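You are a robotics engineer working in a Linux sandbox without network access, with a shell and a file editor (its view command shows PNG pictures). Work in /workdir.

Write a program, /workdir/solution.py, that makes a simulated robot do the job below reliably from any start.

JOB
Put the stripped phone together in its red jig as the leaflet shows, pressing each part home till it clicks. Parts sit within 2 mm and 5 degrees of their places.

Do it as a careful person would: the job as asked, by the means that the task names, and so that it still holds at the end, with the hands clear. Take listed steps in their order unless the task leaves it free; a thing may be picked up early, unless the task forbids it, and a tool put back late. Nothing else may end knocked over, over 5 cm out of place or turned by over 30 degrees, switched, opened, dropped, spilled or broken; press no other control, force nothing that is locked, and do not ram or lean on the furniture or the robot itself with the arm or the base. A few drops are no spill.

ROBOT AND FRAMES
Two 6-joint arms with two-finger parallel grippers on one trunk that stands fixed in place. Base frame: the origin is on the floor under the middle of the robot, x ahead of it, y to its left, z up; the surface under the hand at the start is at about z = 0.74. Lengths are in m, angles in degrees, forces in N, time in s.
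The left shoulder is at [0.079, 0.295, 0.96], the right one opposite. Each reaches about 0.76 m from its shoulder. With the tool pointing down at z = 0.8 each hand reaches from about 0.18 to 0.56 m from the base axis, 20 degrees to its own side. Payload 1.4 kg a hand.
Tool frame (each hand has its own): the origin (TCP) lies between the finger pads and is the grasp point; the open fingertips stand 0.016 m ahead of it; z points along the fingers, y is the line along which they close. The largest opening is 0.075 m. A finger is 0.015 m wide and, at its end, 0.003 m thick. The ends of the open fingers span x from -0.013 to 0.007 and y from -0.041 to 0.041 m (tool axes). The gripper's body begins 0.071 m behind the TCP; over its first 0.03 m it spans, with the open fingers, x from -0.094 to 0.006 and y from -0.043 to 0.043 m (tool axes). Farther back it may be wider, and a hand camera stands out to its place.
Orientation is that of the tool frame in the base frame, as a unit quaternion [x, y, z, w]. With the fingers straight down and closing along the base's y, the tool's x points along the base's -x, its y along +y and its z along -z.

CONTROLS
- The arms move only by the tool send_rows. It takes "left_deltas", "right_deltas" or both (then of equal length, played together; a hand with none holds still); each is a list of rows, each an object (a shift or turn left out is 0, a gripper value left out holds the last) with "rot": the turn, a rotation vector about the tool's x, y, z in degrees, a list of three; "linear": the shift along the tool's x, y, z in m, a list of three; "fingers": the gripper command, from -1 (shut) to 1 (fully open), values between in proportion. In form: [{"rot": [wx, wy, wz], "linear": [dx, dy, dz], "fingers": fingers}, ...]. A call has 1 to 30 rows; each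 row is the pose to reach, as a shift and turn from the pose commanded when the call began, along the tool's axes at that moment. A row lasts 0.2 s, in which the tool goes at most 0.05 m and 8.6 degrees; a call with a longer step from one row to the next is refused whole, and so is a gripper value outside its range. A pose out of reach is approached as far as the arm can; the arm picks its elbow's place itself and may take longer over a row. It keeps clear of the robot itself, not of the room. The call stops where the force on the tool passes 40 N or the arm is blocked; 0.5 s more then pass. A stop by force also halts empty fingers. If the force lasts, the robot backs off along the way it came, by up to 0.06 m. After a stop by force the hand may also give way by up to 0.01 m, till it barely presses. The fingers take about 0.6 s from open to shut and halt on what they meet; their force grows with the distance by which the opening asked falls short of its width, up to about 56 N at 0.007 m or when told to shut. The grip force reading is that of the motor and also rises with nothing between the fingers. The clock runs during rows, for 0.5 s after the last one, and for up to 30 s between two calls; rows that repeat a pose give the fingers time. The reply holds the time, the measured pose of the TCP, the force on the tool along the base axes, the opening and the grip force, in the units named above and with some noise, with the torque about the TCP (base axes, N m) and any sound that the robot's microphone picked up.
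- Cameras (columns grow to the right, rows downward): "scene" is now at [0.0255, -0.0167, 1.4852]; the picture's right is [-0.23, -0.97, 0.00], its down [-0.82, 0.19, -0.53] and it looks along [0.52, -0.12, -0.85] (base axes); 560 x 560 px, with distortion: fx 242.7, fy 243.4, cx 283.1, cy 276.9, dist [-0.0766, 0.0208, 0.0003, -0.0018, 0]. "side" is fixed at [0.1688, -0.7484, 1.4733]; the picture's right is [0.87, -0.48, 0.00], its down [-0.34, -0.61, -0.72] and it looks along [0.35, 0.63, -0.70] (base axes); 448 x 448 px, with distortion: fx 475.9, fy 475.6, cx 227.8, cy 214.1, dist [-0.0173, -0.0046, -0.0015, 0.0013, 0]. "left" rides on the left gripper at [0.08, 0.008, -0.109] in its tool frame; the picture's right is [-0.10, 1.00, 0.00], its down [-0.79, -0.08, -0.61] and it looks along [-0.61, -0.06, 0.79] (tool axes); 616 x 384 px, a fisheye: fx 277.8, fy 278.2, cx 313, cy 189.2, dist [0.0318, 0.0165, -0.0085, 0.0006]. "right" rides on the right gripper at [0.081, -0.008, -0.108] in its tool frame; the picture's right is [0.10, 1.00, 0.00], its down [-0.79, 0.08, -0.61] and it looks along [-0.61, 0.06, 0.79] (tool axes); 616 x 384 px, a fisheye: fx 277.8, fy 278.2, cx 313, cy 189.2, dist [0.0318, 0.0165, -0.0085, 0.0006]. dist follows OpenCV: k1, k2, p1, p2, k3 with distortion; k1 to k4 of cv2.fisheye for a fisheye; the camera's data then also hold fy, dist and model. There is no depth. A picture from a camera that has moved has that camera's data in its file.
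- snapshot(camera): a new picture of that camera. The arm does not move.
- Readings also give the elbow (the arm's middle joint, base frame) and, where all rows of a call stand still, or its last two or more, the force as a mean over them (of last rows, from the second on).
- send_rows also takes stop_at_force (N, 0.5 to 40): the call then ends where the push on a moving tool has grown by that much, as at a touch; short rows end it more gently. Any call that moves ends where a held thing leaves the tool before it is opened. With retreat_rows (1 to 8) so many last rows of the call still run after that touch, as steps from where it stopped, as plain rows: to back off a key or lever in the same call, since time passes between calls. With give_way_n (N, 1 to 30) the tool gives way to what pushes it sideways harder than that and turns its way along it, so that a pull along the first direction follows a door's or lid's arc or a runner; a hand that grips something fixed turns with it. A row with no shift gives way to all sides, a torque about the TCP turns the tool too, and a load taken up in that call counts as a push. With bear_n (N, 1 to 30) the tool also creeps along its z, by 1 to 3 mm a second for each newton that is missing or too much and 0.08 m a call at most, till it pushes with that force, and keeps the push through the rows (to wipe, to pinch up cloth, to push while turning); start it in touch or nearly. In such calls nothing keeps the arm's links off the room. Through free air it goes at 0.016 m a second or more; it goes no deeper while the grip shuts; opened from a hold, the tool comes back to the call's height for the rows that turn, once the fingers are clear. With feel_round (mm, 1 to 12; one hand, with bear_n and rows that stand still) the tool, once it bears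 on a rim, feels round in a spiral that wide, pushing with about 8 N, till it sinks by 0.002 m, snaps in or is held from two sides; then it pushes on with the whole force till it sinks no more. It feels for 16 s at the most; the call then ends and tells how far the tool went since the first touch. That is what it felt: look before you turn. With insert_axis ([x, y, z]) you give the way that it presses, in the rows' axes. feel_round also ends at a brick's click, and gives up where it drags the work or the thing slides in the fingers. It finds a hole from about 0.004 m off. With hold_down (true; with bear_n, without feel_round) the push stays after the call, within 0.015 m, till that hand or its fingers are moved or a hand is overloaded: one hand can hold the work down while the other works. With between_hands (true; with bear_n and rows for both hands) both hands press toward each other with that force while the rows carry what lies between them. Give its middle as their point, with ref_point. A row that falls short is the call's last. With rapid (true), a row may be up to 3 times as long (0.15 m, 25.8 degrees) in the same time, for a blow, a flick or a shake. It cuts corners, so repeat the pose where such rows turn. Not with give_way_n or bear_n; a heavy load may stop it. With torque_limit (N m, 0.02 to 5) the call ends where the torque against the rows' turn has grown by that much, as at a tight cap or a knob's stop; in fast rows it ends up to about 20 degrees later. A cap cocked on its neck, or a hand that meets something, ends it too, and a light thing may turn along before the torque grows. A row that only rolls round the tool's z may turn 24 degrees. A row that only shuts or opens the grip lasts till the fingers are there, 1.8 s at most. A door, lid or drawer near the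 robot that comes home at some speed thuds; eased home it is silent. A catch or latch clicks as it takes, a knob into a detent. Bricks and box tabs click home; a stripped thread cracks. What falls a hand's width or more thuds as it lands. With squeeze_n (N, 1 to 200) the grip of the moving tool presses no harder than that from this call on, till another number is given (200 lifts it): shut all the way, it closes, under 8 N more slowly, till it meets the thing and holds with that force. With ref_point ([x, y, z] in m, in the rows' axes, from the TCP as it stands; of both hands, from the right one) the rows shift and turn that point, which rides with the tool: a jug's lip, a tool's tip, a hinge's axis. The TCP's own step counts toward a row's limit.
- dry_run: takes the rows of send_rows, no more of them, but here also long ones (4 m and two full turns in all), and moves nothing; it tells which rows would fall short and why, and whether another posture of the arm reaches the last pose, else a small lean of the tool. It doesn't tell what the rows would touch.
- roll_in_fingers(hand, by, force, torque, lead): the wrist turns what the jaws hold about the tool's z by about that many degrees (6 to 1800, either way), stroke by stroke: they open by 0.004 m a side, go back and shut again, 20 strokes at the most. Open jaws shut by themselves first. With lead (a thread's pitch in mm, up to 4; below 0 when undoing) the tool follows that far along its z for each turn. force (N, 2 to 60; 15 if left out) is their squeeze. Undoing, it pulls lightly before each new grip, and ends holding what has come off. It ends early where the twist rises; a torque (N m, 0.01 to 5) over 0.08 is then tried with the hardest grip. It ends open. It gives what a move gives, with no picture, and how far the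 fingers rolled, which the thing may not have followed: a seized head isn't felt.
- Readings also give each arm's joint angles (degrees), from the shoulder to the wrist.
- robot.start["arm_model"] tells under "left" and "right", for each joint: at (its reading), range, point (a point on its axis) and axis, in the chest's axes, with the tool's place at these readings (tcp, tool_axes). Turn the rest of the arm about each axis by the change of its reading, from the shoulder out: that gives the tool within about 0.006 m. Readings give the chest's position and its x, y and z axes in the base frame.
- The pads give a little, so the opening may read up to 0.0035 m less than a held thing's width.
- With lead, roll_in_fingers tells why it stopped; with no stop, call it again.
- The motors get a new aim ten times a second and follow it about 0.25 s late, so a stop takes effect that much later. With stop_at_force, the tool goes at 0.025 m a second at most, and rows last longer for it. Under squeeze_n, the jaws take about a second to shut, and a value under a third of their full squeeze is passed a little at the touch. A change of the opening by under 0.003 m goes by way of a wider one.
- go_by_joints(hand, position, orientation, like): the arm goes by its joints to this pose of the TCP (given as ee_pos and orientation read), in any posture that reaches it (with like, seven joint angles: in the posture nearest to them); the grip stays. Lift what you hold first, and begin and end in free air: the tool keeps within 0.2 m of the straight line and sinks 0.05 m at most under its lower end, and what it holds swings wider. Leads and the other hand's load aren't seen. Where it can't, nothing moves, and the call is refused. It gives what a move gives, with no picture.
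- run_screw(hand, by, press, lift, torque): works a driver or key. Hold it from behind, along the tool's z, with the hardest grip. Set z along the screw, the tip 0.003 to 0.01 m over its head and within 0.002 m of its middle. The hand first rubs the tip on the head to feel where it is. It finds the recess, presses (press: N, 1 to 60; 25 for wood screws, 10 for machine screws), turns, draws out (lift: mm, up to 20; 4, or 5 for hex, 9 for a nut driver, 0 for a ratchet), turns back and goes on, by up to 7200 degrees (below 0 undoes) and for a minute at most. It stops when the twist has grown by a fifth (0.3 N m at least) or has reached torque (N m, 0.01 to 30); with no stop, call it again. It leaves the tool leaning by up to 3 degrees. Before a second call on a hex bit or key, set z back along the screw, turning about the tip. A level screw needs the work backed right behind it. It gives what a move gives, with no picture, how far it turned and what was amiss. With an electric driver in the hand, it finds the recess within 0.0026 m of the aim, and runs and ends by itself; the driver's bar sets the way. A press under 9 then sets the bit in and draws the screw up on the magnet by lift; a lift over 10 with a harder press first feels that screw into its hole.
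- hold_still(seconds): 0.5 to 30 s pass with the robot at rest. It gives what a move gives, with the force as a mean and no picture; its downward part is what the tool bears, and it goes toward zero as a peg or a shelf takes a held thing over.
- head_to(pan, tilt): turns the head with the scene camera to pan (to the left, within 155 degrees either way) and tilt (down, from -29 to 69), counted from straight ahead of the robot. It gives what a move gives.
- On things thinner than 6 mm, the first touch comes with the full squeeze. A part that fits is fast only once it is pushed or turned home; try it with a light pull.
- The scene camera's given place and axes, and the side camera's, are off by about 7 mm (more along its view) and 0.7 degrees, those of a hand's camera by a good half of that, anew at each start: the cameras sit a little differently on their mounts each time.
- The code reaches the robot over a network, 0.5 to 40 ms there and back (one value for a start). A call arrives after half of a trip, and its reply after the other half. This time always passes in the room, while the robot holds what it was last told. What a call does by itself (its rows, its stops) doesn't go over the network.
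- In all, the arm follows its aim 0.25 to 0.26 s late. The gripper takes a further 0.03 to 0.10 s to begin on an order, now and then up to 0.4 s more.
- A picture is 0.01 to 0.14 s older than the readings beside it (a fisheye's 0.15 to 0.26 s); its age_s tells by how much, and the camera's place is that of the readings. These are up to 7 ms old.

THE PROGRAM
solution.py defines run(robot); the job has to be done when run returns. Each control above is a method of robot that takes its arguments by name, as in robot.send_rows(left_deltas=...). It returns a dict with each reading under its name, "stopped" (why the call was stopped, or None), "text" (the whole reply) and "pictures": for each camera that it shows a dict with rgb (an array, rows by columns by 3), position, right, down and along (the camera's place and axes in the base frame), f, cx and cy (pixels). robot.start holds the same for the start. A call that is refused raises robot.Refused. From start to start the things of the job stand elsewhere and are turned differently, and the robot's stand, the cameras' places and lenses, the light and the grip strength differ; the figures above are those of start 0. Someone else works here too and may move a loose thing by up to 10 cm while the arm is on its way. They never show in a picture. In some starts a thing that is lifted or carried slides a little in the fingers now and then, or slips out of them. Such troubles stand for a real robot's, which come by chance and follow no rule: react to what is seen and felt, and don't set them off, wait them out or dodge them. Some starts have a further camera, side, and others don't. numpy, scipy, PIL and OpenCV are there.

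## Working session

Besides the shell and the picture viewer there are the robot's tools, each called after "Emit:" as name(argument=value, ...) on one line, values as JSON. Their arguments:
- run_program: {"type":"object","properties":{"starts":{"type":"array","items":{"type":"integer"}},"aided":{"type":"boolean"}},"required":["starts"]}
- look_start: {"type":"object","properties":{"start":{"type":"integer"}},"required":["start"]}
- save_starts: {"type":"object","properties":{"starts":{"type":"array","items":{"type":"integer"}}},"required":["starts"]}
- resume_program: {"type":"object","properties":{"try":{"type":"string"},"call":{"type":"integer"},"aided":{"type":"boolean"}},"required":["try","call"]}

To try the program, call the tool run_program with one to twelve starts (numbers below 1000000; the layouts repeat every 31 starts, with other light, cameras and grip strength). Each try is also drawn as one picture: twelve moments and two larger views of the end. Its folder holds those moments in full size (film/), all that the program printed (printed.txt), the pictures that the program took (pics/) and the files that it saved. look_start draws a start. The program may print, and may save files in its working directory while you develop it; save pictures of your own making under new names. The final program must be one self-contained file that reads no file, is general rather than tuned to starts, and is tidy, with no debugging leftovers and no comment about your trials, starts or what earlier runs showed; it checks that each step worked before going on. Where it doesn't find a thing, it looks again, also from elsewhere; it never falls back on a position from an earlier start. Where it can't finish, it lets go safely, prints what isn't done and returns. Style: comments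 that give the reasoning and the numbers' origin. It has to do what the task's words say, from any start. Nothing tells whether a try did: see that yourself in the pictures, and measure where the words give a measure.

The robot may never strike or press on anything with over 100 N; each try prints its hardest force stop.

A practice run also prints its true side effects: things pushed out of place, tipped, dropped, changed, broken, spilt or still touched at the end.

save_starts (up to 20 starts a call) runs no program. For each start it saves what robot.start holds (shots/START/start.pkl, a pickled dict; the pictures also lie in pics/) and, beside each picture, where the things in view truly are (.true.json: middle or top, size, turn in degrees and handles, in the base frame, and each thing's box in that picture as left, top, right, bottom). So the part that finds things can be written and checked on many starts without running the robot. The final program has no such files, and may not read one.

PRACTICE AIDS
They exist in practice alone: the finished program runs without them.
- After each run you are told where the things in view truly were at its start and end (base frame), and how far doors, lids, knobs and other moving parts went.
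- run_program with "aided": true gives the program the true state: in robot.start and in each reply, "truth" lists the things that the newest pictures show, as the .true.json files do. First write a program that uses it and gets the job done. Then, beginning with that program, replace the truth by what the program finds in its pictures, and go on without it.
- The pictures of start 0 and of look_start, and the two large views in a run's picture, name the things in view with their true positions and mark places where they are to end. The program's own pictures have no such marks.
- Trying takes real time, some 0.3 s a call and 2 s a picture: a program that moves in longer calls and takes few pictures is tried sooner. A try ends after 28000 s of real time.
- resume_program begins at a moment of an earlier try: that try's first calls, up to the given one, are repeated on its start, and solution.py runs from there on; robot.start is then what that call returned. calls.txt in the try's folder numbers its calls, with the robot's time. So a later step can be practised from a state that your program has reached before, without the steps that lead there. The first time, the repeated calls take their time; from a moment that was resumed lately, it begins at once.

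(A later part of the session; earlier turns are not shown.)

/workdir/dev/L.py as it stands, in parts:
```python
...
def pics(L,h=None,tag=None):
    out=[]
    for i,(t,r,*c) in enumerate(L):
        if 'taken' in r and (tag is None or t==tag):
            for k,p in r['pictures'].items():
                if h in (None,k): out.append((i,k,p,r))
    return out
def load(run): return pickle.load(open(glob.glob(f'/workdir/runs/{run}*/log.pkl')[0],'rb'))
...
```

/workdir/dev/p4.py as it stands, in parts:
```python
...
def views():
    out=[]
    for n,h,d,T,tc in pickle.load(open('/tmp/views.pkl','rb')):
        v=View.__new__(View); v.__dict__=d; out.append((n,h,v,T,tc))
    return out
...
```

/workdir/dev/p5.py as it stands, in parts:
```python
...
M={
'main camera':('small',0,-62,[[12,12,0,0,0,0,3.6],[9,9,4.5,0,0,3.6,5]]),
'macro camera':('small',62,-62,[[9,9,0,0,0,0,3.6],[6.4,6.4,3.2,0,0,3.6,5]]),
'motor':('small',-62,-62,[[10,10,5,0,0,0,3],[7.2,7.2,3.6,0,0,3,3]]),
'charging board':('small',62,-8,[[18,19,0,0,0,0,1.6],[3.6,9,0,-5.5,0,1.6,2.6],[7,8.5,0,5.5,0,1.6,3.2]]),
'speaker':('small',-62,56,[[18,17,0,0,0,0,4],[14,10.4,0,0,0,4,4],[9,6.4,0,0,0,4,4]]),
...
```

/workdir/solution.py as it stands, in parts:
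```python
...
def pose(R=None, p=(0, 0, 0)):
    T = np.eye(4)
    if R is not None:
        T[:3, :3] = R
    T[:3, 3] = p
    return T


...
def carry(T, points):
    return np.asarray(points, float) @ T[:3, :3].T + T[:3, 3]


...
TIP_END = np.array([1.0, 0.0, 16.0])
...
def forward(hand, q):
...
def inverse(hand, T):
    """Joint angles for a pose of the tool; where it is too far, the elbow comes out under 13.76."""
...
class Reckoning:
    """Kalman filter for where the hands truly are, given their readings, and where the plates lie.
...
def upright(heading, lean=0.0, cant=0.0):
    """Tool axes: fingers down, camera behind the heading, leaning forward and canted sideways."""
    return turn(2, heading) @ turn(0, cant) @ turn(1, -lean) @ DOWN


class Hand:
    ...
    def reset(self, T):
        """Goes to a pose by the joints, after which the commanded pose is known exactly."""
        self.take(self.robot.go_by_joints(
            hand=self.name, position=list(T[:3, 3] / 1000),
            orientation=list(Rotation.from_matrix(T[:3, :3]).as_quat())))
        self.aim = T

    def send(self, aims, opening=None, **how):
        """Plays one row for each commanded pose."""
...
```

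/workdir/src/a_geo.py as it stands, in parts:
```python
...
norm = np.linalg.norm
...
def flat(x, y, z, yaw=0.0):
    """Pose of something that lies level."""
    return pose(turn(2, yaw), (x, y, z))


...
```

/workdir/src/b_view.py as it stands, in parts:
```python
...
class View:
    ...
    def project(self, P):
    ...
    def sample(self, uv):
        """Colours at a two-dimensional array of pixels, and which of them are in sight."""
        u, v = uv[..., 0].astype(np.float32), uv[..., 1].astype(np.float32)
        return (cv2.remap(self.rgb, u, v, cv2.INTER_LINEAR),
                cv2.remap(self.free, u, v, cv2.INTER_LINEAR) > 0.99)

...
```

```bash
cd /workdir; cat runs/009_start0/printed.txt | cut -c1-200 | head -52
```

```text
after reset [ 0.08 -0.6   1.07 -0.15  0.25  0.43]
    look True innov [-7.19 -8.96 -1.14] err [-7.19 -8.96 -1.14] rot [1.83 2.13 0.77]
    look True innov [-3.13 -0.98  1.2 ] err [-2.19 -0.19  1.14] rot [-0.2  -0.28  0.37]
0 dq [-0.03  0.17 -0.49  0.13 -0.08  0.08] read err [-1.73 -0.64 -0.55] lag [ 0.28  1.04 -0.13 -0.11  0.36  0.33] [-0.5  0.4  1.2]
    look True innov [1.1  0.28 0.52] err [-0.63 -0.36 -0.03] rot [ 0.05  0.08 -0.14]
1 dq [-0.23  0.09  0.08  0.1  -0.03 -0.2 ] read err [0.61 2.09 0.86] lag [ 0.05  1.13 -0.05 -0.01  0.33  0.13] [ 1.1 -0.5  0. ]
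2 dq [ 0.19 -0.35  0.18 -0.29 -0.01  0.34] read err [-0.87 -2.11 -1.77] lag [ 0.24  0.78  0.12 -0.3   0.33  0.47] [ 1.  -0.9  1.6]
    look True innov [-0.12 -0.31 -0.37] err [-0.99 -2.41 -2.13] rot [ 0.17  0.58 -0.07]
3 dq [-0.02  0.62 -0.75  0.33  0.21 -0.08] read err [-1.16  0.57  1.73] lag [ 0.22  1.4  -0.63  0.03  0.54  0.39] [-0.1 -0.3  0. ]
4 dq [ 0.21 -0.71  0.97 -0.35 -0.29  0.05] read err [ 2.53 -1.84 -1.7 ] lag [ 0.43  0.69  0.34 -0.32  0.25  0.45] [0.4 0.8 0.9]
    look True innov [-0.13 -0.39 -0.11] err [ 2.4  -2.23 -1.81] rot [ 0.33  0.04 -0.02]
5 dq [-0.21 -0.09 -0.23 -0.03  0.12 -0.31] read err [-2.4   1.55 -1.38] lag [ 0.21  0.59  0.11 -0.35  0.37  0.14] [-2.6 -0.7 -0.4]
6 dq [ 0.03  0.39 -0.22  0.31  0.11  0.27] read err [1.29 0.32 1.9 ] lag [ 0.25  0.99 -0.11 -0.04  0.48  0.41] [ 0.3 -0.3 -0.4]
    look True innov [0.12 0.15 0.06] err [1.41 0.47 1.95] rot [-0.26 -0.42 -0.25]
7 dq [ 0.09 -0.08  0.07  0.06 -0.1   0.  ] read err [ 0.75 -0.82 -0.39] lag [ 0.34  0.91 -0.04  0.02  0.38  0.41] [-0.1 -1.4  1. ]
8 dq [-0.03 -0.29  0.93 -0.87  0.11  0.11] read err [0.49 0.68 1.66] lag [ 0.31  0.62  0.89 -0.85  0.49  0.52] [ 0.7 -0.7 -0.2]
    look True innov [-0.11 -0.1   0.01] err [0.38 0.58 1.67] rot [-0.02  0.29 -0.09]
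touch 12 [ 9.25 -0.58 11.06] [-0.4 -0.6  0.3]
touch 11 [ 8.16 -1.35 10.26] [-0.2  0.   1.2]
touch 10 [ 9.48 -0.98  9.58] [-1.1 -1.1  0.9]
    look True innov [-0.12 -0.24  0.41] err [-1.1  -0.72 -0.01] rot [ 0.1  -0.18  0.22]
   corners [ 9.99  9.95 10.02  9.98]
touch 8 [ 9.32 -0.78  9.97] [ 0.4 -0.2  2.1]
touch 5 [10.25 -0.18  9.57] [-0.5 -0.7  3.5]
    look True innov [ 0.   -0.17  0.33] err [-0.17 -1.42  4.89] rot [ 0.12 -0.28 -0.05]
   corners [9.89 9.85 9.94 9.9 ]
    look True innov [-1.72 -2.13 -0.87] err [-1.86 -0.65 -1.32] rot [ 0.07 -0.72  0.22]
0 dq [ 0.05 -0.04 -0.08 -0.08 -0.18 -0.12] read err [-0.61 -1.11 -0.71] lag [ 0.18  0.85 -0.22  0.01  0.25  0.02] [ 0.4 -0.6  1. ]
    look True innov [0.38 0.19 0.56] err [-0.23 -0.92 -0.15] rot [ 0.14 -0.24  0.26]
1 dq [-0.13 -0.2   0.84 -0.5   0.14  0.33] read err [1.89 2.   1.86] lag [ 0.05  0.65  0.62 -0.48  0.4   0.35] [ 0.2 -0.5  0.7]
2 dq [ 0.15  0.15 -0.39  0.29  0.08 -0.2 ] read err [-0.31 -0.94 -0.34] lag [ 0.2   0.8   0.23 -0.19  0.48  0.15] [ 1.3 -1.   0.2]
    look True innov [-0.28 -0.08 -0.37] err [-0.59 -1.02 -0.71] rot [0.02 0.07 0.4 ]
3 dq [ 0.09  0.09 -0.3   0.2   0.07  0.01] read err [-0.62 -0.61 -0.44] lag [ 0.29  0.89 -0.07  0.01  0.55  0.16] [-0.2 -0.2  0.4]
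4 dq [ 0.02 -0.16  0.56 -0.76 -0.02  0.28] read err [-0.32 -0.3   0.93] lag [ 0.31  0.73  0.49 -0.75  0.53  0.44] [-0.4  0.   0.2]
    look True innov [-0.21  0.05  0.07] err [-0.54 -0.26  1.  ] rot [ 0.41 -0.08 -0.31]
5 dq [ 0.07 -0.15  0.12  0.1  -0.12  0.3 ] read err [ 0.71 -0.76 -0.72] lag [ 0.39  0.58  0.6  -0.65  0.41  0.74] [-0.1  0.7 -0.2]
6 dq [-0.35  0.23 -0.58  0.43 -0.16 -0.62] read err [-1.46  1.76 -0.67] lag [ 0.04  0.81  0.02 -0.23  0.25  0.13] [-0.1  0.1  0.7]
    look True innov [ 0.13  0.18 -0.03] err [-1.33  1.94 -0.7 ] rot [-0.11 -0.09  0.28]
7 dq [ 0.33  0.15 -0.16  0.27  0.51  0.53] read err [ 0.64 -0.7   0.86] lag [ 0.37  0.96 -0.15  0.04  0.76  0.66] [ 0.4 -0.3  1.2]
8 dq [-0.16 -0.21  0.62 -0.68 -0.36 -0.43] read err [0.6  0.22 0.57] lag [ 0.21  0.75  0.48 -0.64  0.4   0.23] [0.5 0.  0.1]
    look True innov [-0.03 -0.2  -0.  ] err [0.57 0.01 0.57] rot [ 0.26 -0.42  0.31]
touch 12 [ 8.75  0.42 12.21] [ 0.5 -0.5  0.6]
touch 11 [ 9.38  0.51 10.74] [ 0.8 -0.5  0.8]
touch 10 [ 9.33  0.34 10.49] [-0.2  0.1  0.6]
    look True innov [0.02 0.02 0.03] err [ 0.36 -0.31  0.52] rot [ 0.06  0.1  -0.18]
   corners [10.54 10.52 10.52 10.5 ]
touch 8 [9.3  0.64 9.95] [-0.3 -0.6  1.7]
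touch 5 [ 9.44 -0.75  9.55] [-0.9 -0.3  3.3]
    look True innov [0.04 0.07 0.34] err [-0.71 -0.36  4.9 ] rot [ 0.07  0.03 -0.21]
   corners [9.91 9.89 9.91 9.88]
    look True innov [-1.94  0.53 -0.51] err [-1.65 -0.7  -1.9 ] rot [ 0.13 -0.24  0.4 ]
0 dq [ 0.13 -0.28  0.43 -0.14  0.31  0.44] read err [ 1.31  0.2  -0.34] lag [ 0.35  0.74  0.24 -0.32  0.57  0.58] [-0.5  1.1  1.6]
```

```bash
cd /workdir; cat > dev/e2.py <<'EOF'
def at_tip(p,R): return pose(R,np.array(p)-R@TIP_END)
def main(robot):
    K=Reckoning(); R=Hand(robot,'right',K)
    T=at_tip([478,-150,800],upright(0)); R.reset(T); q=inverse('right',T); W=R.WAY; S=R.STICK
    rng=np.random.default_rng(0)
    V={'fast2':lambda q:[q-W*(2*S+2)]*2+[q]*2,
       'fast1':lambda q:[q-W*(2*S+.7)]*2+[q]*2,
       'ramp4':lambda q:[q-W*(2*S+3)*k for k in (.5,1,1,.66,.33,0,0)],
       'slow':lambda q:[q-W*(2*S+1)*k for k in (1,1,.5,.4,.3,.2,.1,0,0)],
       'over':lambda q:[q-W*(2*S+1)]*2+[q+W*S*.8,q-W*S*.6,q-W*S*.6],
       'dither':lambda q:[q+W*S*k for k in (-2,-2,1.7,1.7,-1.4,-1.4,1.15,1.15,-.9,-.9,.7,.7,0)],
       'hard':lambda q:[q-W*(2*S+2)]*2+[q+W*S*1.5,q-W*S,q-W*S],
       }
    for name,f in V.items():
        E=[];P=[]
        for k in range(8):
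            qq=q+(rng.normal(size=6)*.1 if k>3 else 0)
            R.send([forward('right',a) for a in f(qq)],rapid=True)
            E.append(R.q-qq); P.append(carry(R.read,TIP_END)-carry(forward('right',qq),TIP_END))
        E=np.array(E[1:]);P=np.array(P[1:]); print(name,'mean',E.mean(0),'sd',E.std(0),'tip sd',P.std(0)); print(E[:,:4].T)
EOF
cat src/*.py dev/wrap.py dev/e2.py > solution.py
```

```text
(no output)
```

Emit:
run_program(starts=[0,7])

```text
start 0: the program ran to its end; ended at 107 s after 57 calls; force stops 0; side effects: none; picture: runs/010_start0/film.png
truly, at the start (base frame, m): main camera middle [0.437, 0.115, 0.755], turned -92.0 degrees; macro camera middle [0.435, 0.053, 0.755], turned -92.0 degrees; green main board middle [0.493, 0.175, 0.755], turned -92.0 degrees; copper shield middle [0.553, 0.049, 0.754], turned -92.0 degrees; blue charging board middle [0.489, 0.051, 0.754], turned -92.0 degrees; black loudspeaker middle [0.557, 0.173, 0.755], turned -92.0 degrees; white phone battery middle [0.424, -0.37, 0.755], turned -83.0 degrees; orange flex strip middle [0.436, -0.475, 0.754], turned -83.0 degrees; black board cover middle [0.553, 0.111, 0.756], turned -92.0 degrees; silver inner frame middle [0.517, -0.411, 0.756], turned -83.0 degrees; grey back panel middle [0.612, -0.4, 0.754], turned -83.0 degrees; twin lens bezel middle [0.491, 0.113, 0.754], turned -92.0 degrees; small parts rest middle [0.499, 0.113, 0.746], turned -92.0 degrees; bare chassis middle [0.478, -0.14, 0.75], turned -90.0 degrees; orange plug middle [0.379, 0.523, 0.745], turned -90.0 degrees
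truly, at the end (base frame, m): main camera middle [0.437, 0.115, 0.755], turned -92.0 degrees; macro camera middle [0.435, 0.053, 0.755], turned -92.0 degrees; green main board middle [0.493, 0.175, 0.755], turned -92.0 degrees; copper shield middle [0.553, 0.049, 0.754], turned -92.0 degrees; vibration motor middle [0.439, 0.177, 0.755], turned -92.0 degrees; blue charging board middle [0.489, 0.051, 0.754], turned -92.0 degrees; black loudspeaker middle [0.557, 0.173, 0.755], turned -92.0 degrees; white phone battery middle [0.424, -0.37, 0.755], turned -83.0 degrees; orange flex strip middle [0.436, -0.475, 0.754], turned -83.0 degrees; black board cover middle [0.553, 0.111, 0.756], turned -92.0 degrees; silver inner frame middle [0.517, -0.411, 0.756], turned -83.0 degrees; grey back panel middle [0.612, -0.4, 0.754], turned -83.0 degrees; twin lens bezel middle [0.491, 0.113, 0.754], turned -92.0 degrees; bare chassis middle [0.478, -0.14, 0.75], turned -90.0 degrees; large parts rest middle [0.521, -0.411, 0.746], turned -83.0 degrees; small parts rest middle [0.499, 0.113, 0.746], turned -92.0 degrees
fast2 mean [-0.37 -1.33  0.4  -0.14 -0.37 -0.35] sd [0.21 0.47 1.34 0.84 0.13 0.21] tip sd [2.62 1.24 3.43]
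[[-0.17 -0.43 -0.46 -0.04 -0.45 -0.31 -0.74]
 [-1.51 -0.72 -1.94 -1.07 -2.   -1.25 -0.82]
 [ 1.89 -1.22  1.49  1.12  1.68 -0.88 -1.26]
 [-0.95  1.01 -0.64 -0.9  -0.91  0.51  0.91]]
fast1 mean [-0.52 -0.85 -0.77  0.51 -0.39 -0.42] sd [0.08 0.66 1.2  0.79 0.18 0.13] tip sd [1.56 0.68 2.97]
[[-0.55 -0.42 -0.48 -0.58 -0.65 -0.44 -0.51]
 [-0.04 -0.3  -0.24 -0.97 -1.04 -2.07 -1.26]
 [-2.72 -1.53 -0.53 -0.24 -0.84  1.52 -1.07]
 [ 1.65  0.93  0.34 -0.07  0.64 -0.96  1.07]]
ramp4 mean [-0.2  -0.78 -0.09  0.29 -0.45 -0.32] sd [0.13 0.45 0.82 0.44 0.15 0.13] tip sd [1.63 1.19 1.61]
[[-0.31 -0.06 -0.35 -0.09 -0.25  0.   -0.31]
 [-0.82 -1.31 -0.73  0.02 -0.3  -1.14 -1.18]
 [-0.33  0.93  0.5  -1.72 -0.54 -0.02  0.55]
 [ 0.4  -0.23  0.06  1.26  0.22  0.04  0.26]]
slow mean [-0.27 -0.77 -0.12  0.18 -0.47 -0.35] sd [0.09 0.19 0.17 0.11 0.13 0.15] tip sd [1.23 0.78 1.65]
[[-0.08 -0.31 -0.39 -0.26 -0.29 -0.24 -0.34]
 [-0.44 -0.89 -0.95 -0.88 -0.55 -0.81 -0.91]
 [-0.19  0.14 -0.33 -0.09  0.12 -0.26 -0.25]
 [ 0.23  0.14  0.31  0.01  0.2   0.32  0.04]]
over mean [-0.35 -1.61  0.67 -0.01 -0.34 -0.38] sd [0.18 0.46 0.62 0.3  0.06 0.3 ] tip sd [1.78 1.3  2.28]
[[-0.41 -0.35 -0.63 -0.54 -0.28 -0.09 -0.14]
 [-1.35 -1.95 -1.72 -0.96 -1.17 -1.7  -2.43]
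 [ 0.26  1.64  1.16 -0.35  0.24  0.85  0.9 ]
 [ 0.12 -0.52 -0.41  0.13  0.11  0.17  0.34]]
dither mean [-0.07 -0.01  0.28 -0.13  0.09  0.07] sd [0.09 0.33 0.64 0.3  0.07 0.15] tip sd [2.07 0.75 1.9 ]
[[-0.11 -0.06 -0.12 -0.1  -0.11 -0.15  0.13]
 [ 0.15  0.06 -0.61  0.46 -0.14  0.24 -0.26]
 [ 1.01  0.33  0.84 -0.94  0.55 -0.33  0.51]
 [-0.4  -0.28 -0.09  0.46 -0.5  -0.22  0.09]]
hard mean [-0.5  -0.82 -0.2   0.48 -0.47 -0.53] sd [0.28 0.57 1.18 0.66 0.07 0.35] tip sd [2.25 2.77 3.55]
[[-0.44 -0.74 -0.94 -0.33 -0.25 -0.09 -0.7 ]
 [-0.81 -0.66 -1.87 -0.72 -1.3  -0.49  0.09]
 [-0.6  -1.29  1.63  0.92  0.56 -1.91 -0.72]
 [ 1.02  1.13 -0.36 -0.51  0.37  1.29  0.42]]
real time 102 {'go_by_joints': (1, 1), 'send_rows': (56, 100)} clock 107.3

start 7: the program ran to its end; ended at 107 s after 57 calls; force stops 0; side effects: none; picture: runs/010_start7/film.png
truly, at the start (base frame, m): main camera middle [0.464, 0.139, 0.755], turned -94.0 degrees; green main board middle [0.522, 0.197, 0.755], turned -94.0 degrees; copper shield middle [0.578, 0.069, 0.754], turned -94.0 degrees; blue charging board middle [0.514, 0.074, 0.754], turned -94.0 degrees; black loudspeaker middle [0.586, 0.193, 0.755], turned -94.0 degrees; white phone battery middle [0.37, -0.358, 0.755], turned -85.0 degrees; orange flex strip middle [0.379, -0.464, 0.754], turned -85.0 degrees; black board cover middle [0.58, 0.131, 0.756], turned -94.0 degrees; silver inner frame middle [0.462, -0.403, 0.756], turned -85.0 degrees; grey back panel middle [0.558, -0.395, 0.754], turned -85.0 degrees; twin lens bezel middle [0.518, 0.135, 0.754], turned -94.0 degrees; bare chassis middle [0.528, -0.14, 0.75], turned -90.0 degrees; small parts rest middle [0.526, 0.135, 0.746], turned -94.0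 degrees
truly, at the end (base frame, m): main camera middle [0.464, 0.139, 0.755], turned -94.0 degrees; macro camera middle [0.46, 0.077, 0.755], turned -94.0 degrees; green main board middle [0.522, 0.197, 0.755], turned -94.0 degrees; copper shield middle [0.578, 0.069, 0.754], turned -94.0 degrees; vibration motor middle [0.469, 0.201, 0.755], turned -94.0 degrees; blue charging board middle [0.514, 0.074, 0.754], turned -94.0 degrees; black loudspeaker middle [0.586, 0.193, 0.755], turned -94.0 degrees; white phone battery middle [0.37, -0.358, 0.755], turned -85.0 degrees; orange flex strip middle [0.379, -0.464, 0.754], turned -85.0 degrees; black board cover middle [0.58, 0.131, 0.756], turned -94.0 degrees; silver inner frame middle [0.462, -0.403, 0.756], turned -85.0 degrees; grey back panel middle [0.558, -0.395, 0.754], turned -85.0 degrees; twin lens bezel middle [0.518, 0.135, 0.754], turned -94.0 degrees; bare chassis middle [0.528, -0.14, 0.75], turned -90.0 degrees; large parts rest middle [0.466, -0.402, 0.746], turned -85.0 degrees; phone leaflet middle [0.796, -0.13, 0.873], turned -93.0 degrees
fast2 mean [-0.5  -1.37  0.36 -0.29 -0.29 -0.46] sd [0.11 0.52 0.9  0.58 0.09 0.18] tip sd [1.13 0.99 1.55]
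[[-0.29 -0.42 -0.43 -0.58 -0.59 -0.56 -0.63]
 [-0.49 -0.98 -1.36 -2.08 -1.17 -1.53 -2.01]
 [-1.34 -0.4   0.35  1.18  0.27  1.36  1.09]
 [ 0.82  0.33 -0.29 -0.68 -0.59 -0.8  -0.79]]
fast1 mean [-0.4  -1.01 -0.57  0.24 -0.34 -0.36] sd [0.11 0.58 0.75 0.34 0.16 0.13] tip sd [1.1  1.16 1.89]
[[-0.54 -0.46 -0.43 -0.48 -0.39 -0.2  -0.28]
 [-1.98 -1.79 -0.93 -0.51 -0.75 -0.38 -0.73]
 [ 0.66  0.25 -0.35 -0.78 -0.87 -1.68 -1.18]
 [-0.05 -0.19 -0.09  0.4   0.3   0.8   0.54]]
ramp4 mean [-0.3  -0.81 -0.21  0.21 -0.45 -0.44] sd [0.07 0.3  0.59 0.38 0.08 0.2 ] tip sd [1.06 0.5  0.65]
[[-0.24 -0.29 -0.37 -0.43 -0.26 -0.28 -0.23]
 [-0.94 -0.24 -0.72 -0.72 -0.84 -1.33 -0.85]
 [-0.17 -1.31 -0.37 -0.33 -0.31  0.82  0.17]
 [ 0.28  0.91 -0.03  0.24  0.42 -0.43  0.09]]
slow mean [-0.29 -0.77 -0.26  0.11 -0.45 -0.41] sd [0.08 0.18 0.09 0.12 0.09 0.19] tip sd [0.41 0.78 1.17]
[[-0.36 -0.4  -0.24 -0.13 -0.31 -0.31 -0.27]
 [-0.4  -0.94 -0.86 -0.83 -0.93 -0.64 -0.79]
 [-0.42 -0.16 -0.17 -0.32 -0.29 -0.18 -0.27]
 [ 0.2   0.07  0.01 -0.07  0.31  0.07  0.19]]
over mean [-0.53 -0.96 -0.31  0.31 -0.41 -0.45] sd [0.07 0.17 0.48 0.2  0.1  0.11] tip sd [1.48 0.9  1.62]
[[-0.51 -0.54 -0.64 -0.61 -0.43 -0.55 -0.45]
 [-0.67 -0.74 -0.97 -1.19 -1.04 -1.07 -1.03]
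 [-0.36 -0.85 -0.1   0.59 -0.01 -0.55 -0.88]
 [ 0.35  0.65  0.32 -0.04  0.15  0.29  0.47]]
dither mean [-0.02  0.19 -0.05  0.07  0.1   0.09] sd [0.07 0.35 0.37 0.12 0.09 0.15] tip sd [1.31 0.71 1.99]
[[-0.    0.07 -0.04  0.03  0.05 -0.09 -0.14]
 [-0.13 -0.41  0.12  0.05  0.58  0.58  0.5 ]
 [ 0.19  0.4   0.07 -0.17 -0.16 -0.82  0.17]
 [ 0.12 -0.03  0.17  0.1  -0.17  0.18  0.11]]
hard mean [-0.53 -0.44 -1.34  1.25 -0.47 -0.47] sd [0.09 0.57 0.65 0.33 0.05 0.1 ] tip sd [0.84 0.82 1.92]
[[-0.56 -0.67 -0.64 -0.46 -0.5  -0.47 -0.42]
 [-0.65 -0.68 -0.51  0.38 -1.49 -0.27  0.16]
 [-0.94 -1.12 -1.58 -2.13 -0.08 -1.57 -1.97]
 [ 1.09  1.26  1.58  1.19  0.58  1.35  1.66]]
real time 104 {'go_by_joints': (1, 1), 'send_rows': (56, 103)} clock 106.7
```

```bash
cd /workdir; ls -la --time-style=full-iso runs/01[01]*/printed.txt solution.py; cat runs/010*/printed.txt; grep mean runs/011*/printed.txt
```

```text
-rw-r--r-- 1 agent agent  2096 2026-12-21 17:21:47.154779371 +0000 runs/010_start0/printed.txt
-rw-r--r-- 1 agent agent  2096 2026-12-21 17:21:53.927783563 +0000 runs/010_start7/printed.txt
-rw-r--r-- 1 agent agent 30003 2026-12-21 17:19:38.738774946 +0000 solution.py
fast2 mean [-0.37 -1.33  0.4  -0.14 -0.37 -0.35] sd [0.21 0.47 1.34 0.84 0.13 0.21] tip sd [2.62 1.24 3.43]
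[[-0.17 -0.43 -0.46 -0.04 -0.45 -0.31 -0.74]
 [-1.51 -0.72 -1.94 -1.07 -2.   -1.25 -0.82]
 [ 1.89 -1.22  1.49  1.12  1.68 -0.88 -1.26]
 [-0.95  1.01 -0.64 -0.9  -0.91  0.51  0.91]]
fast1 mean [-0.52 -0.85 -0.77  0.51 -0.39 -0.42] sd [0.08 0.66 1.2  0.79 0.18 0.13] tip sd [1.56 0.68 2.97]
[[-0.55 -0.42 -0.48 -0.58 -0.65 -0.44 -0.51]
 [-0.04 -0.3  -0.24 -0.97 -1.04 -2.07 -1.26]
 [-2.72 -1.53 -0.53 -0.24 -0.84  1.52 -1.07]
 [ 1.65  0.93  0.34 -0.07  0.64 -0.96  1.07]]
ramp4 mean [-0.2  -0.78 -0.09  0.29 -0.45 -0.32] sd [0.13 0.45 0.82 0.44 0.15 0.13] tip sd [1.63 1.19 1.61]
[[-0.31 -0.06 -0.35 -0.09 -0.25  0.   -0.31]
 [-0.82 -1.31 -0.73  0.02 -0.3  -1.14 -1.18]
 [-0.33  0.93  0.5  -1.72 -0.54 -0.02  0.55]
 [ 0.4  -0.23  0.06  1.26  0.22  0.04  0.26]]
slow mean [-0.27 -0.77 -0.12  0.18 -0.47 -0.35] sd [0.09 0.19 0.17 0.11 0.13 0.15] tip sd [1.23 0.78 1.65]
[[-0.08 -0.31 -0.39 -0.26 -0.29 -0.24 -0.34]
 [-0.44 -0.89 -0.95 -0.88 -0.55 -0.81 -0.91]
 [-0.19  0.14 -0.33 -0.09  0.12 -0.26 -0.25]
 [ 0.23  0.14  0.31  0.01  0.2   0.32  0.04]]
over mean [-0.35 -1.61  0.67 -0.01 -0.34 -0.38] sd [0.18 0.46 0.62 0.3  0.06 0.3 ] tip sd [1.78 1.3  2.28]
[[-0.41 -0.35 -0.63 -0.54 -0.28 -0.09 -0.14]
 [-1.35 -1.95 -1.72 -0.96 -1.17 -1.7  -2.43]
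 [ 0.26  1.64  1.16 -0.35  0.24  0.85  0.9 ]
 [ 0.12 -0.52 -0.41  0.13  0.11  0.17  0.34]]
dither mean [-0.07 -0.01  0.28 -0.13  0.09  0.07] sd [0.09 0.33 0.64 0.3  0.07 0.15] tip sd [2.07 0.75 1.9 ]
[[-0.11 -0.06 -0.12 -0.1  -0.11 -0.15  0.13]
 [ 0.15  0.06 -0.61  0.46 -0.14  0.24 -0.26]
 [ 1.01  0.33  0.84 -0.94  0.55 -0.33  0.51]
 [-0.4  -0.28 -0.09  0.46 -0.5  -0.22  0.09]]
hard mean [-0.5  -0.82 -0.2   0.48 -0.47 -0.53] sd [0.28 0.57 1.18 0.66 0.07 0.35] tip sd [2.25 2.77 3.55]
[[-0.44 -0.74 -0.94 -0.33 -0.25 -0.09 -0.7 ]
 [-0.81 -0.66 -1.87 -0.72 -1.3  -0.49  0.09]
 [-0.6  -1.29  1.63  0.92  0.56 -1.91 -0.72]
 [ 1.02  1.13 -0.36 -0.51  0.37  1.29  0.42]]
real time 102 {'go_by_joints': (1, 1), 'send_rows': (56, 100)} clock 107.3
fast2 mean [-0.5  -1.37  0.36 -0.29 -0.29 -0.46] sd [0.11 0.52 0.9  0.58 0.09 0.18] tip sd [1.13 0.99 1.55]
[[-0.29 -0.42 -0.43 -0.58 -0.59 -0.56 -0.63]
 [-0.49 -0.98 -1.36 -2.08 -1.17 -1.53 -2.01]
 [-1.34 -0.4   0.35  1.18  0.27  1.36  1.09]
 [ 0.82  0.33 -0.29 -0.68 -0.59 -0.8  -0.79]]
fast1 mean [-0.4  -1.01 -0.57  0.24 -0.34 -0.36] sd [0.11 0.58 0.75 0.34 0.16 0.13] tip sd [1.1  1.16 1.89]
[[-0.54 -0.46 -0.43 -0.48 -0.39 -0.2  -0.28]
 [-1.98 -1.79 -0.93 -0.51 -0.75 -0.38 -0.73]
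 [ 0.66  0.25 -0.35 -0.78 -0.87 -1.68 -1.18]
 [-0.05 -0.19 -0.09  0.4   0.3   0.8   0.54]]
ramp4 mean [-0.3  -0.81 -0.21  0.21 -0.45 -0.44] sd [0.07 0.3  0.59 0.38 0.08 0.2 ] tip sd [1.06 0.5  0.65]
[[-0.24 -0.29 -0.37 -0.43 -0.26 -0.28 -0.23]
 [-0.94 -0.24 -0.72 -0.72 -0.84 -1.33 -0.85]
 [-0.17 -1.31 -0.37 -0.33 -0.31  0.82  0.17]
 [ 0.28  0.91 -0.03  0.24  0.42 -0.43  0.09]]
slow mean [-0.29 -0.77 -0.26  0.11 -0.45 -0.41] sd [0.08 0.18 0.09 0.12 0.09 0.19] tip sd [0.41 0.78 1.17]
[[-0.36 -0.4  -0.24 -0.13 -0.31 -0.31 -0.27]
 [-0.4  -0.94 -0.86 -0.83 -0.93 -0.64 -0.79]
 [-0.42 -0.16 -0.17 -0.32 -0.29 -0.18 -0.27]
 [ 0.2   0.07  0.01 -0.07  0.31  0.07  0.19]]
over mean [-0.53 -0.96 -0.31  0.31 -0.41 -0.45] sd [0.07 0.17 0.48 0.2  0.1  0.11] tip sd [1.48 0.9  1.62]
[[-0.51 -0.54 -0.64 -0.61 -0.43 -0.55 -0.45]
 [-0.67 -0.74 -0.97 -1.19 -1.04 -1.07 -1.03]
 [-0.36 -0.85 -0.1   0.59 -0.01 -0.55 -0.88]
 [ 0.35  0.65  0.32 -0.04  0.15  0.29  0.47]]
dither mean [-0.02  0.19 -0.05  0.07  0.1   0.09] sd [0.07 0.35 0.37 0.12 0.09 0.15] tip sd [1.31 0.71 1.99]
[[-0.    0.07 -0.04  0.03  0.05 -0.09 -0.14]
 [-0.13 -0.41  0.12  0.05  0.58  0.58  0.5 ]
 [ 0.19  0.4   0.07 -0.17 -0.16 -0.82  0.17]
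 [ 0.12 -0.03  0.17  0.1  -0.17  0.18  0.11]]
hard mean [-0.53 -0.44 -1.34  1.25 -0.47 -0.47] sd [0.09 0.57 0.65 0.33 0.05 0.1 ] tip sd [0.84 0.82 1.92]
[[-0.56 -0.67 -0.64 -0.46 -0.5  -0.47 -0.42]
 [-0.65 -0.68 -0.51  0.38 -1.49 -0.27  0.16]
 [-0.94 -1.12 -1.58 -2.13 -0.08 -1.57 -1.97]
 [ 1.09  1.26  1.58  1.19  0.58  1.35  1.66]]
real time 104 {'go_by_joints': (1, 1), 'send_rows': (56, 103)} clock 106.7grep: runs/011*/printed.txt: No such file or directory
```

```bash
cd /workdir; cat > dev/p7.py <<'EOF'
exec(open('/workdir/dev/p5.py').read().split("if __name__")[0])
for run in ('004','008'):
    for h in ('left','right'):
        o=[]
        for i,hh,p,r in pics(load(run),h):
            a=p['rgb'][10:200,60:556].reshape(-1,3).astype(float); s=a.mean(1); k=(abs(a-s[:,None]).max(1)<7)&(s>70)
            o.append(int(np.percentile(s[k],70)) if k.sum()>500 else 0)
        print(run,h,o, np.median(load(run)[0][1]['pictures'][h]['rgb'][10:120,150:450],(0,1)))
V=views(); st=load('008')[0][1]
for name,(rest,px,py,B0) in M.items():
    C=[]
    for n,h,v,T,tc in V:
        if n!=rest: continue
        g=np.median(st['pictures'][h]['rgb'][10:120,150:450],(0,1)); T=T@flat(px,py,13)
        if norm(T[:3,3])>215: continue
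        row=[]
        for k,(a,b,r,x,y,z0,z1) in enumerate(B0):
            X,Y=np.meshgrid(np.linspace(-.45,.45,41)*a+x,np.linspace(-.45,.45,41)*b+y); ok=np.ones_like(X,bool)
            if r*2==a: ok=np.hypot(X-x,Y-y)<r*.9
            for (a2,b2,r2,x2,y2,_,_) in B0[k+1:]: ok&=((abs(X-x2)>a2/2+.3)|(abs(Y-y2)>b2/2+.3)) if r2*2!=a2 else np.hypot(X-x2,Y-y2)>r2+.3
            c,f=v.sample(v.project(carry(T,np.dstack([X,Y,0*X+z1])))); row.append(np.median(c[f&ok],0)/g*100 if (f&ok).sum()>ok.sum()*.6 else np.full(3,np.nan))
        C.append(row)
    C=np.array(C); print(name,np.nanmedian(C,0).round().astype(int).tolist(),'range',np.nanmin(C.mean(-1),0).round(),np.nanmax(C.mean(-1),0).round())
EOF
python3 dev/p7.py 2>&1 | grep -v -i warn
```

```text
Traceback (most recent call last):
  File "/workdir/dev/p7.py", line 1, in <module>
    exec(open('/workdir/dev/p5.py').read().split("if __name__")[0])
    ~~~~^^^^^^^^^^^^^^^^^^^^^^^^^^^^^^^^^^^^^^^^^^^^^^^^^^^^^^^^^^^
  File "<string>", line 1
    exec(open('/workdir/dev/p4.py').read().split("
                                                 ^
SyntaxError: unterminated string literal (detected at line 1)
```

```bash
cd /workdir; sed -i '1s/.*/exec(open("dev\/p5.py").read().rsplit("if __name__",1)[0])/' dev/p7.py; python3 dev/p7.py 2>&1 | grep -v -i warn
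```

```text
Traceback (most recent call last):
  File "/workdir/dev/p7.py", line 8, in <module>
    print(run,h,o, np.median(load(run)[0][1]['pictures'][h]['rgb'][10:120,150:450],(0,1)))
                             ~~~~~~~~~~~~~~~~~~~~~~~~~~~^^^
KeyError: 'left'
```

```bash
cd /workdir; sed -i "s/print(run,h,o, .*/print(run,h,o)/" dev/p7.py; python3 dev/p7.py 2>&1 | grep -v -i warn
```

```text
004 left [138, 126, 134, 125, 135, 126]
004 right [145, 137, 115, 127, 136, 146, 145, 135, 146, 137, 133, 154, 141, 144]
008 left [135, 129, 130, 130, 116, 138, 131, 132, 116, 117, 134, 144, 134, 142, 133, 116, 133, 129, 115]
008 right [154, 139, 133, 136, 136, 147, 116, 113, 127, 115, 123, 124, 134, 136, 139, 136, 126, 120, 126, 124, 141]
main camera [[89, 91, 93], [35, 35, 41]] range [68. 23.] [137.  53.]
macro camera [[89, 83, 62], [40, 38, 41]] range [52. 24.] [125.  88.]
motor [[126, 112, 116], [129, 44, 40]] range [86. 56.] [145.  78.]
charging board [[43, 58, 87], [35, 39, 47], [108, 109, 111]] range [42. 27. 73.] [ 91.  55. 175.]
speaker [[51, 49, 49], [83, 81, 82], [40, 39, 39]] range [27. 51. 21.] [ 84. 160.  57.]
shield [[112, 71, 43]] range [59.] [113.]
main board [[52, 77, 57], [54, 52, 51], [118, 116, 117], [43, 47, 43]] range [40. 27. 75. 26.] [ 83.  63. 186.  57.]
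cover [[31, 30, 31], [126, 122, 121], [40, 39, 40], [43, 49, 52], [26, 30, 33]] range [21. 80. 29. 17. 15.] [ 37. 149.  49.  61.  39.]
bezel [[106, 108, 113], [105, 104, 105], [113, 112, 114], [17, 17, 20], [16, 17, 20]] range [86. 63. 59.  8.  7.] [158. 194. 192.  82.  72.]
battery [[136, 130, 130], [130, 98, 44]] range [95. 72.] [157. 116.]
flex [[120, 72, 42], [115, 86, 67], [104, 87, 78]] range [57. 55. 51.] [ 98. 135. 117.]
frame [[107, 109, 113], [89, 101, 108], [133, 131, 130]] range [61. 71. 73.] [116. 113. 155.]
panel [[79, 77, 80], [38, 42, 45], [67, 73, 78]] range [62. 28. 58.] [ 95.  48. 110.]
```

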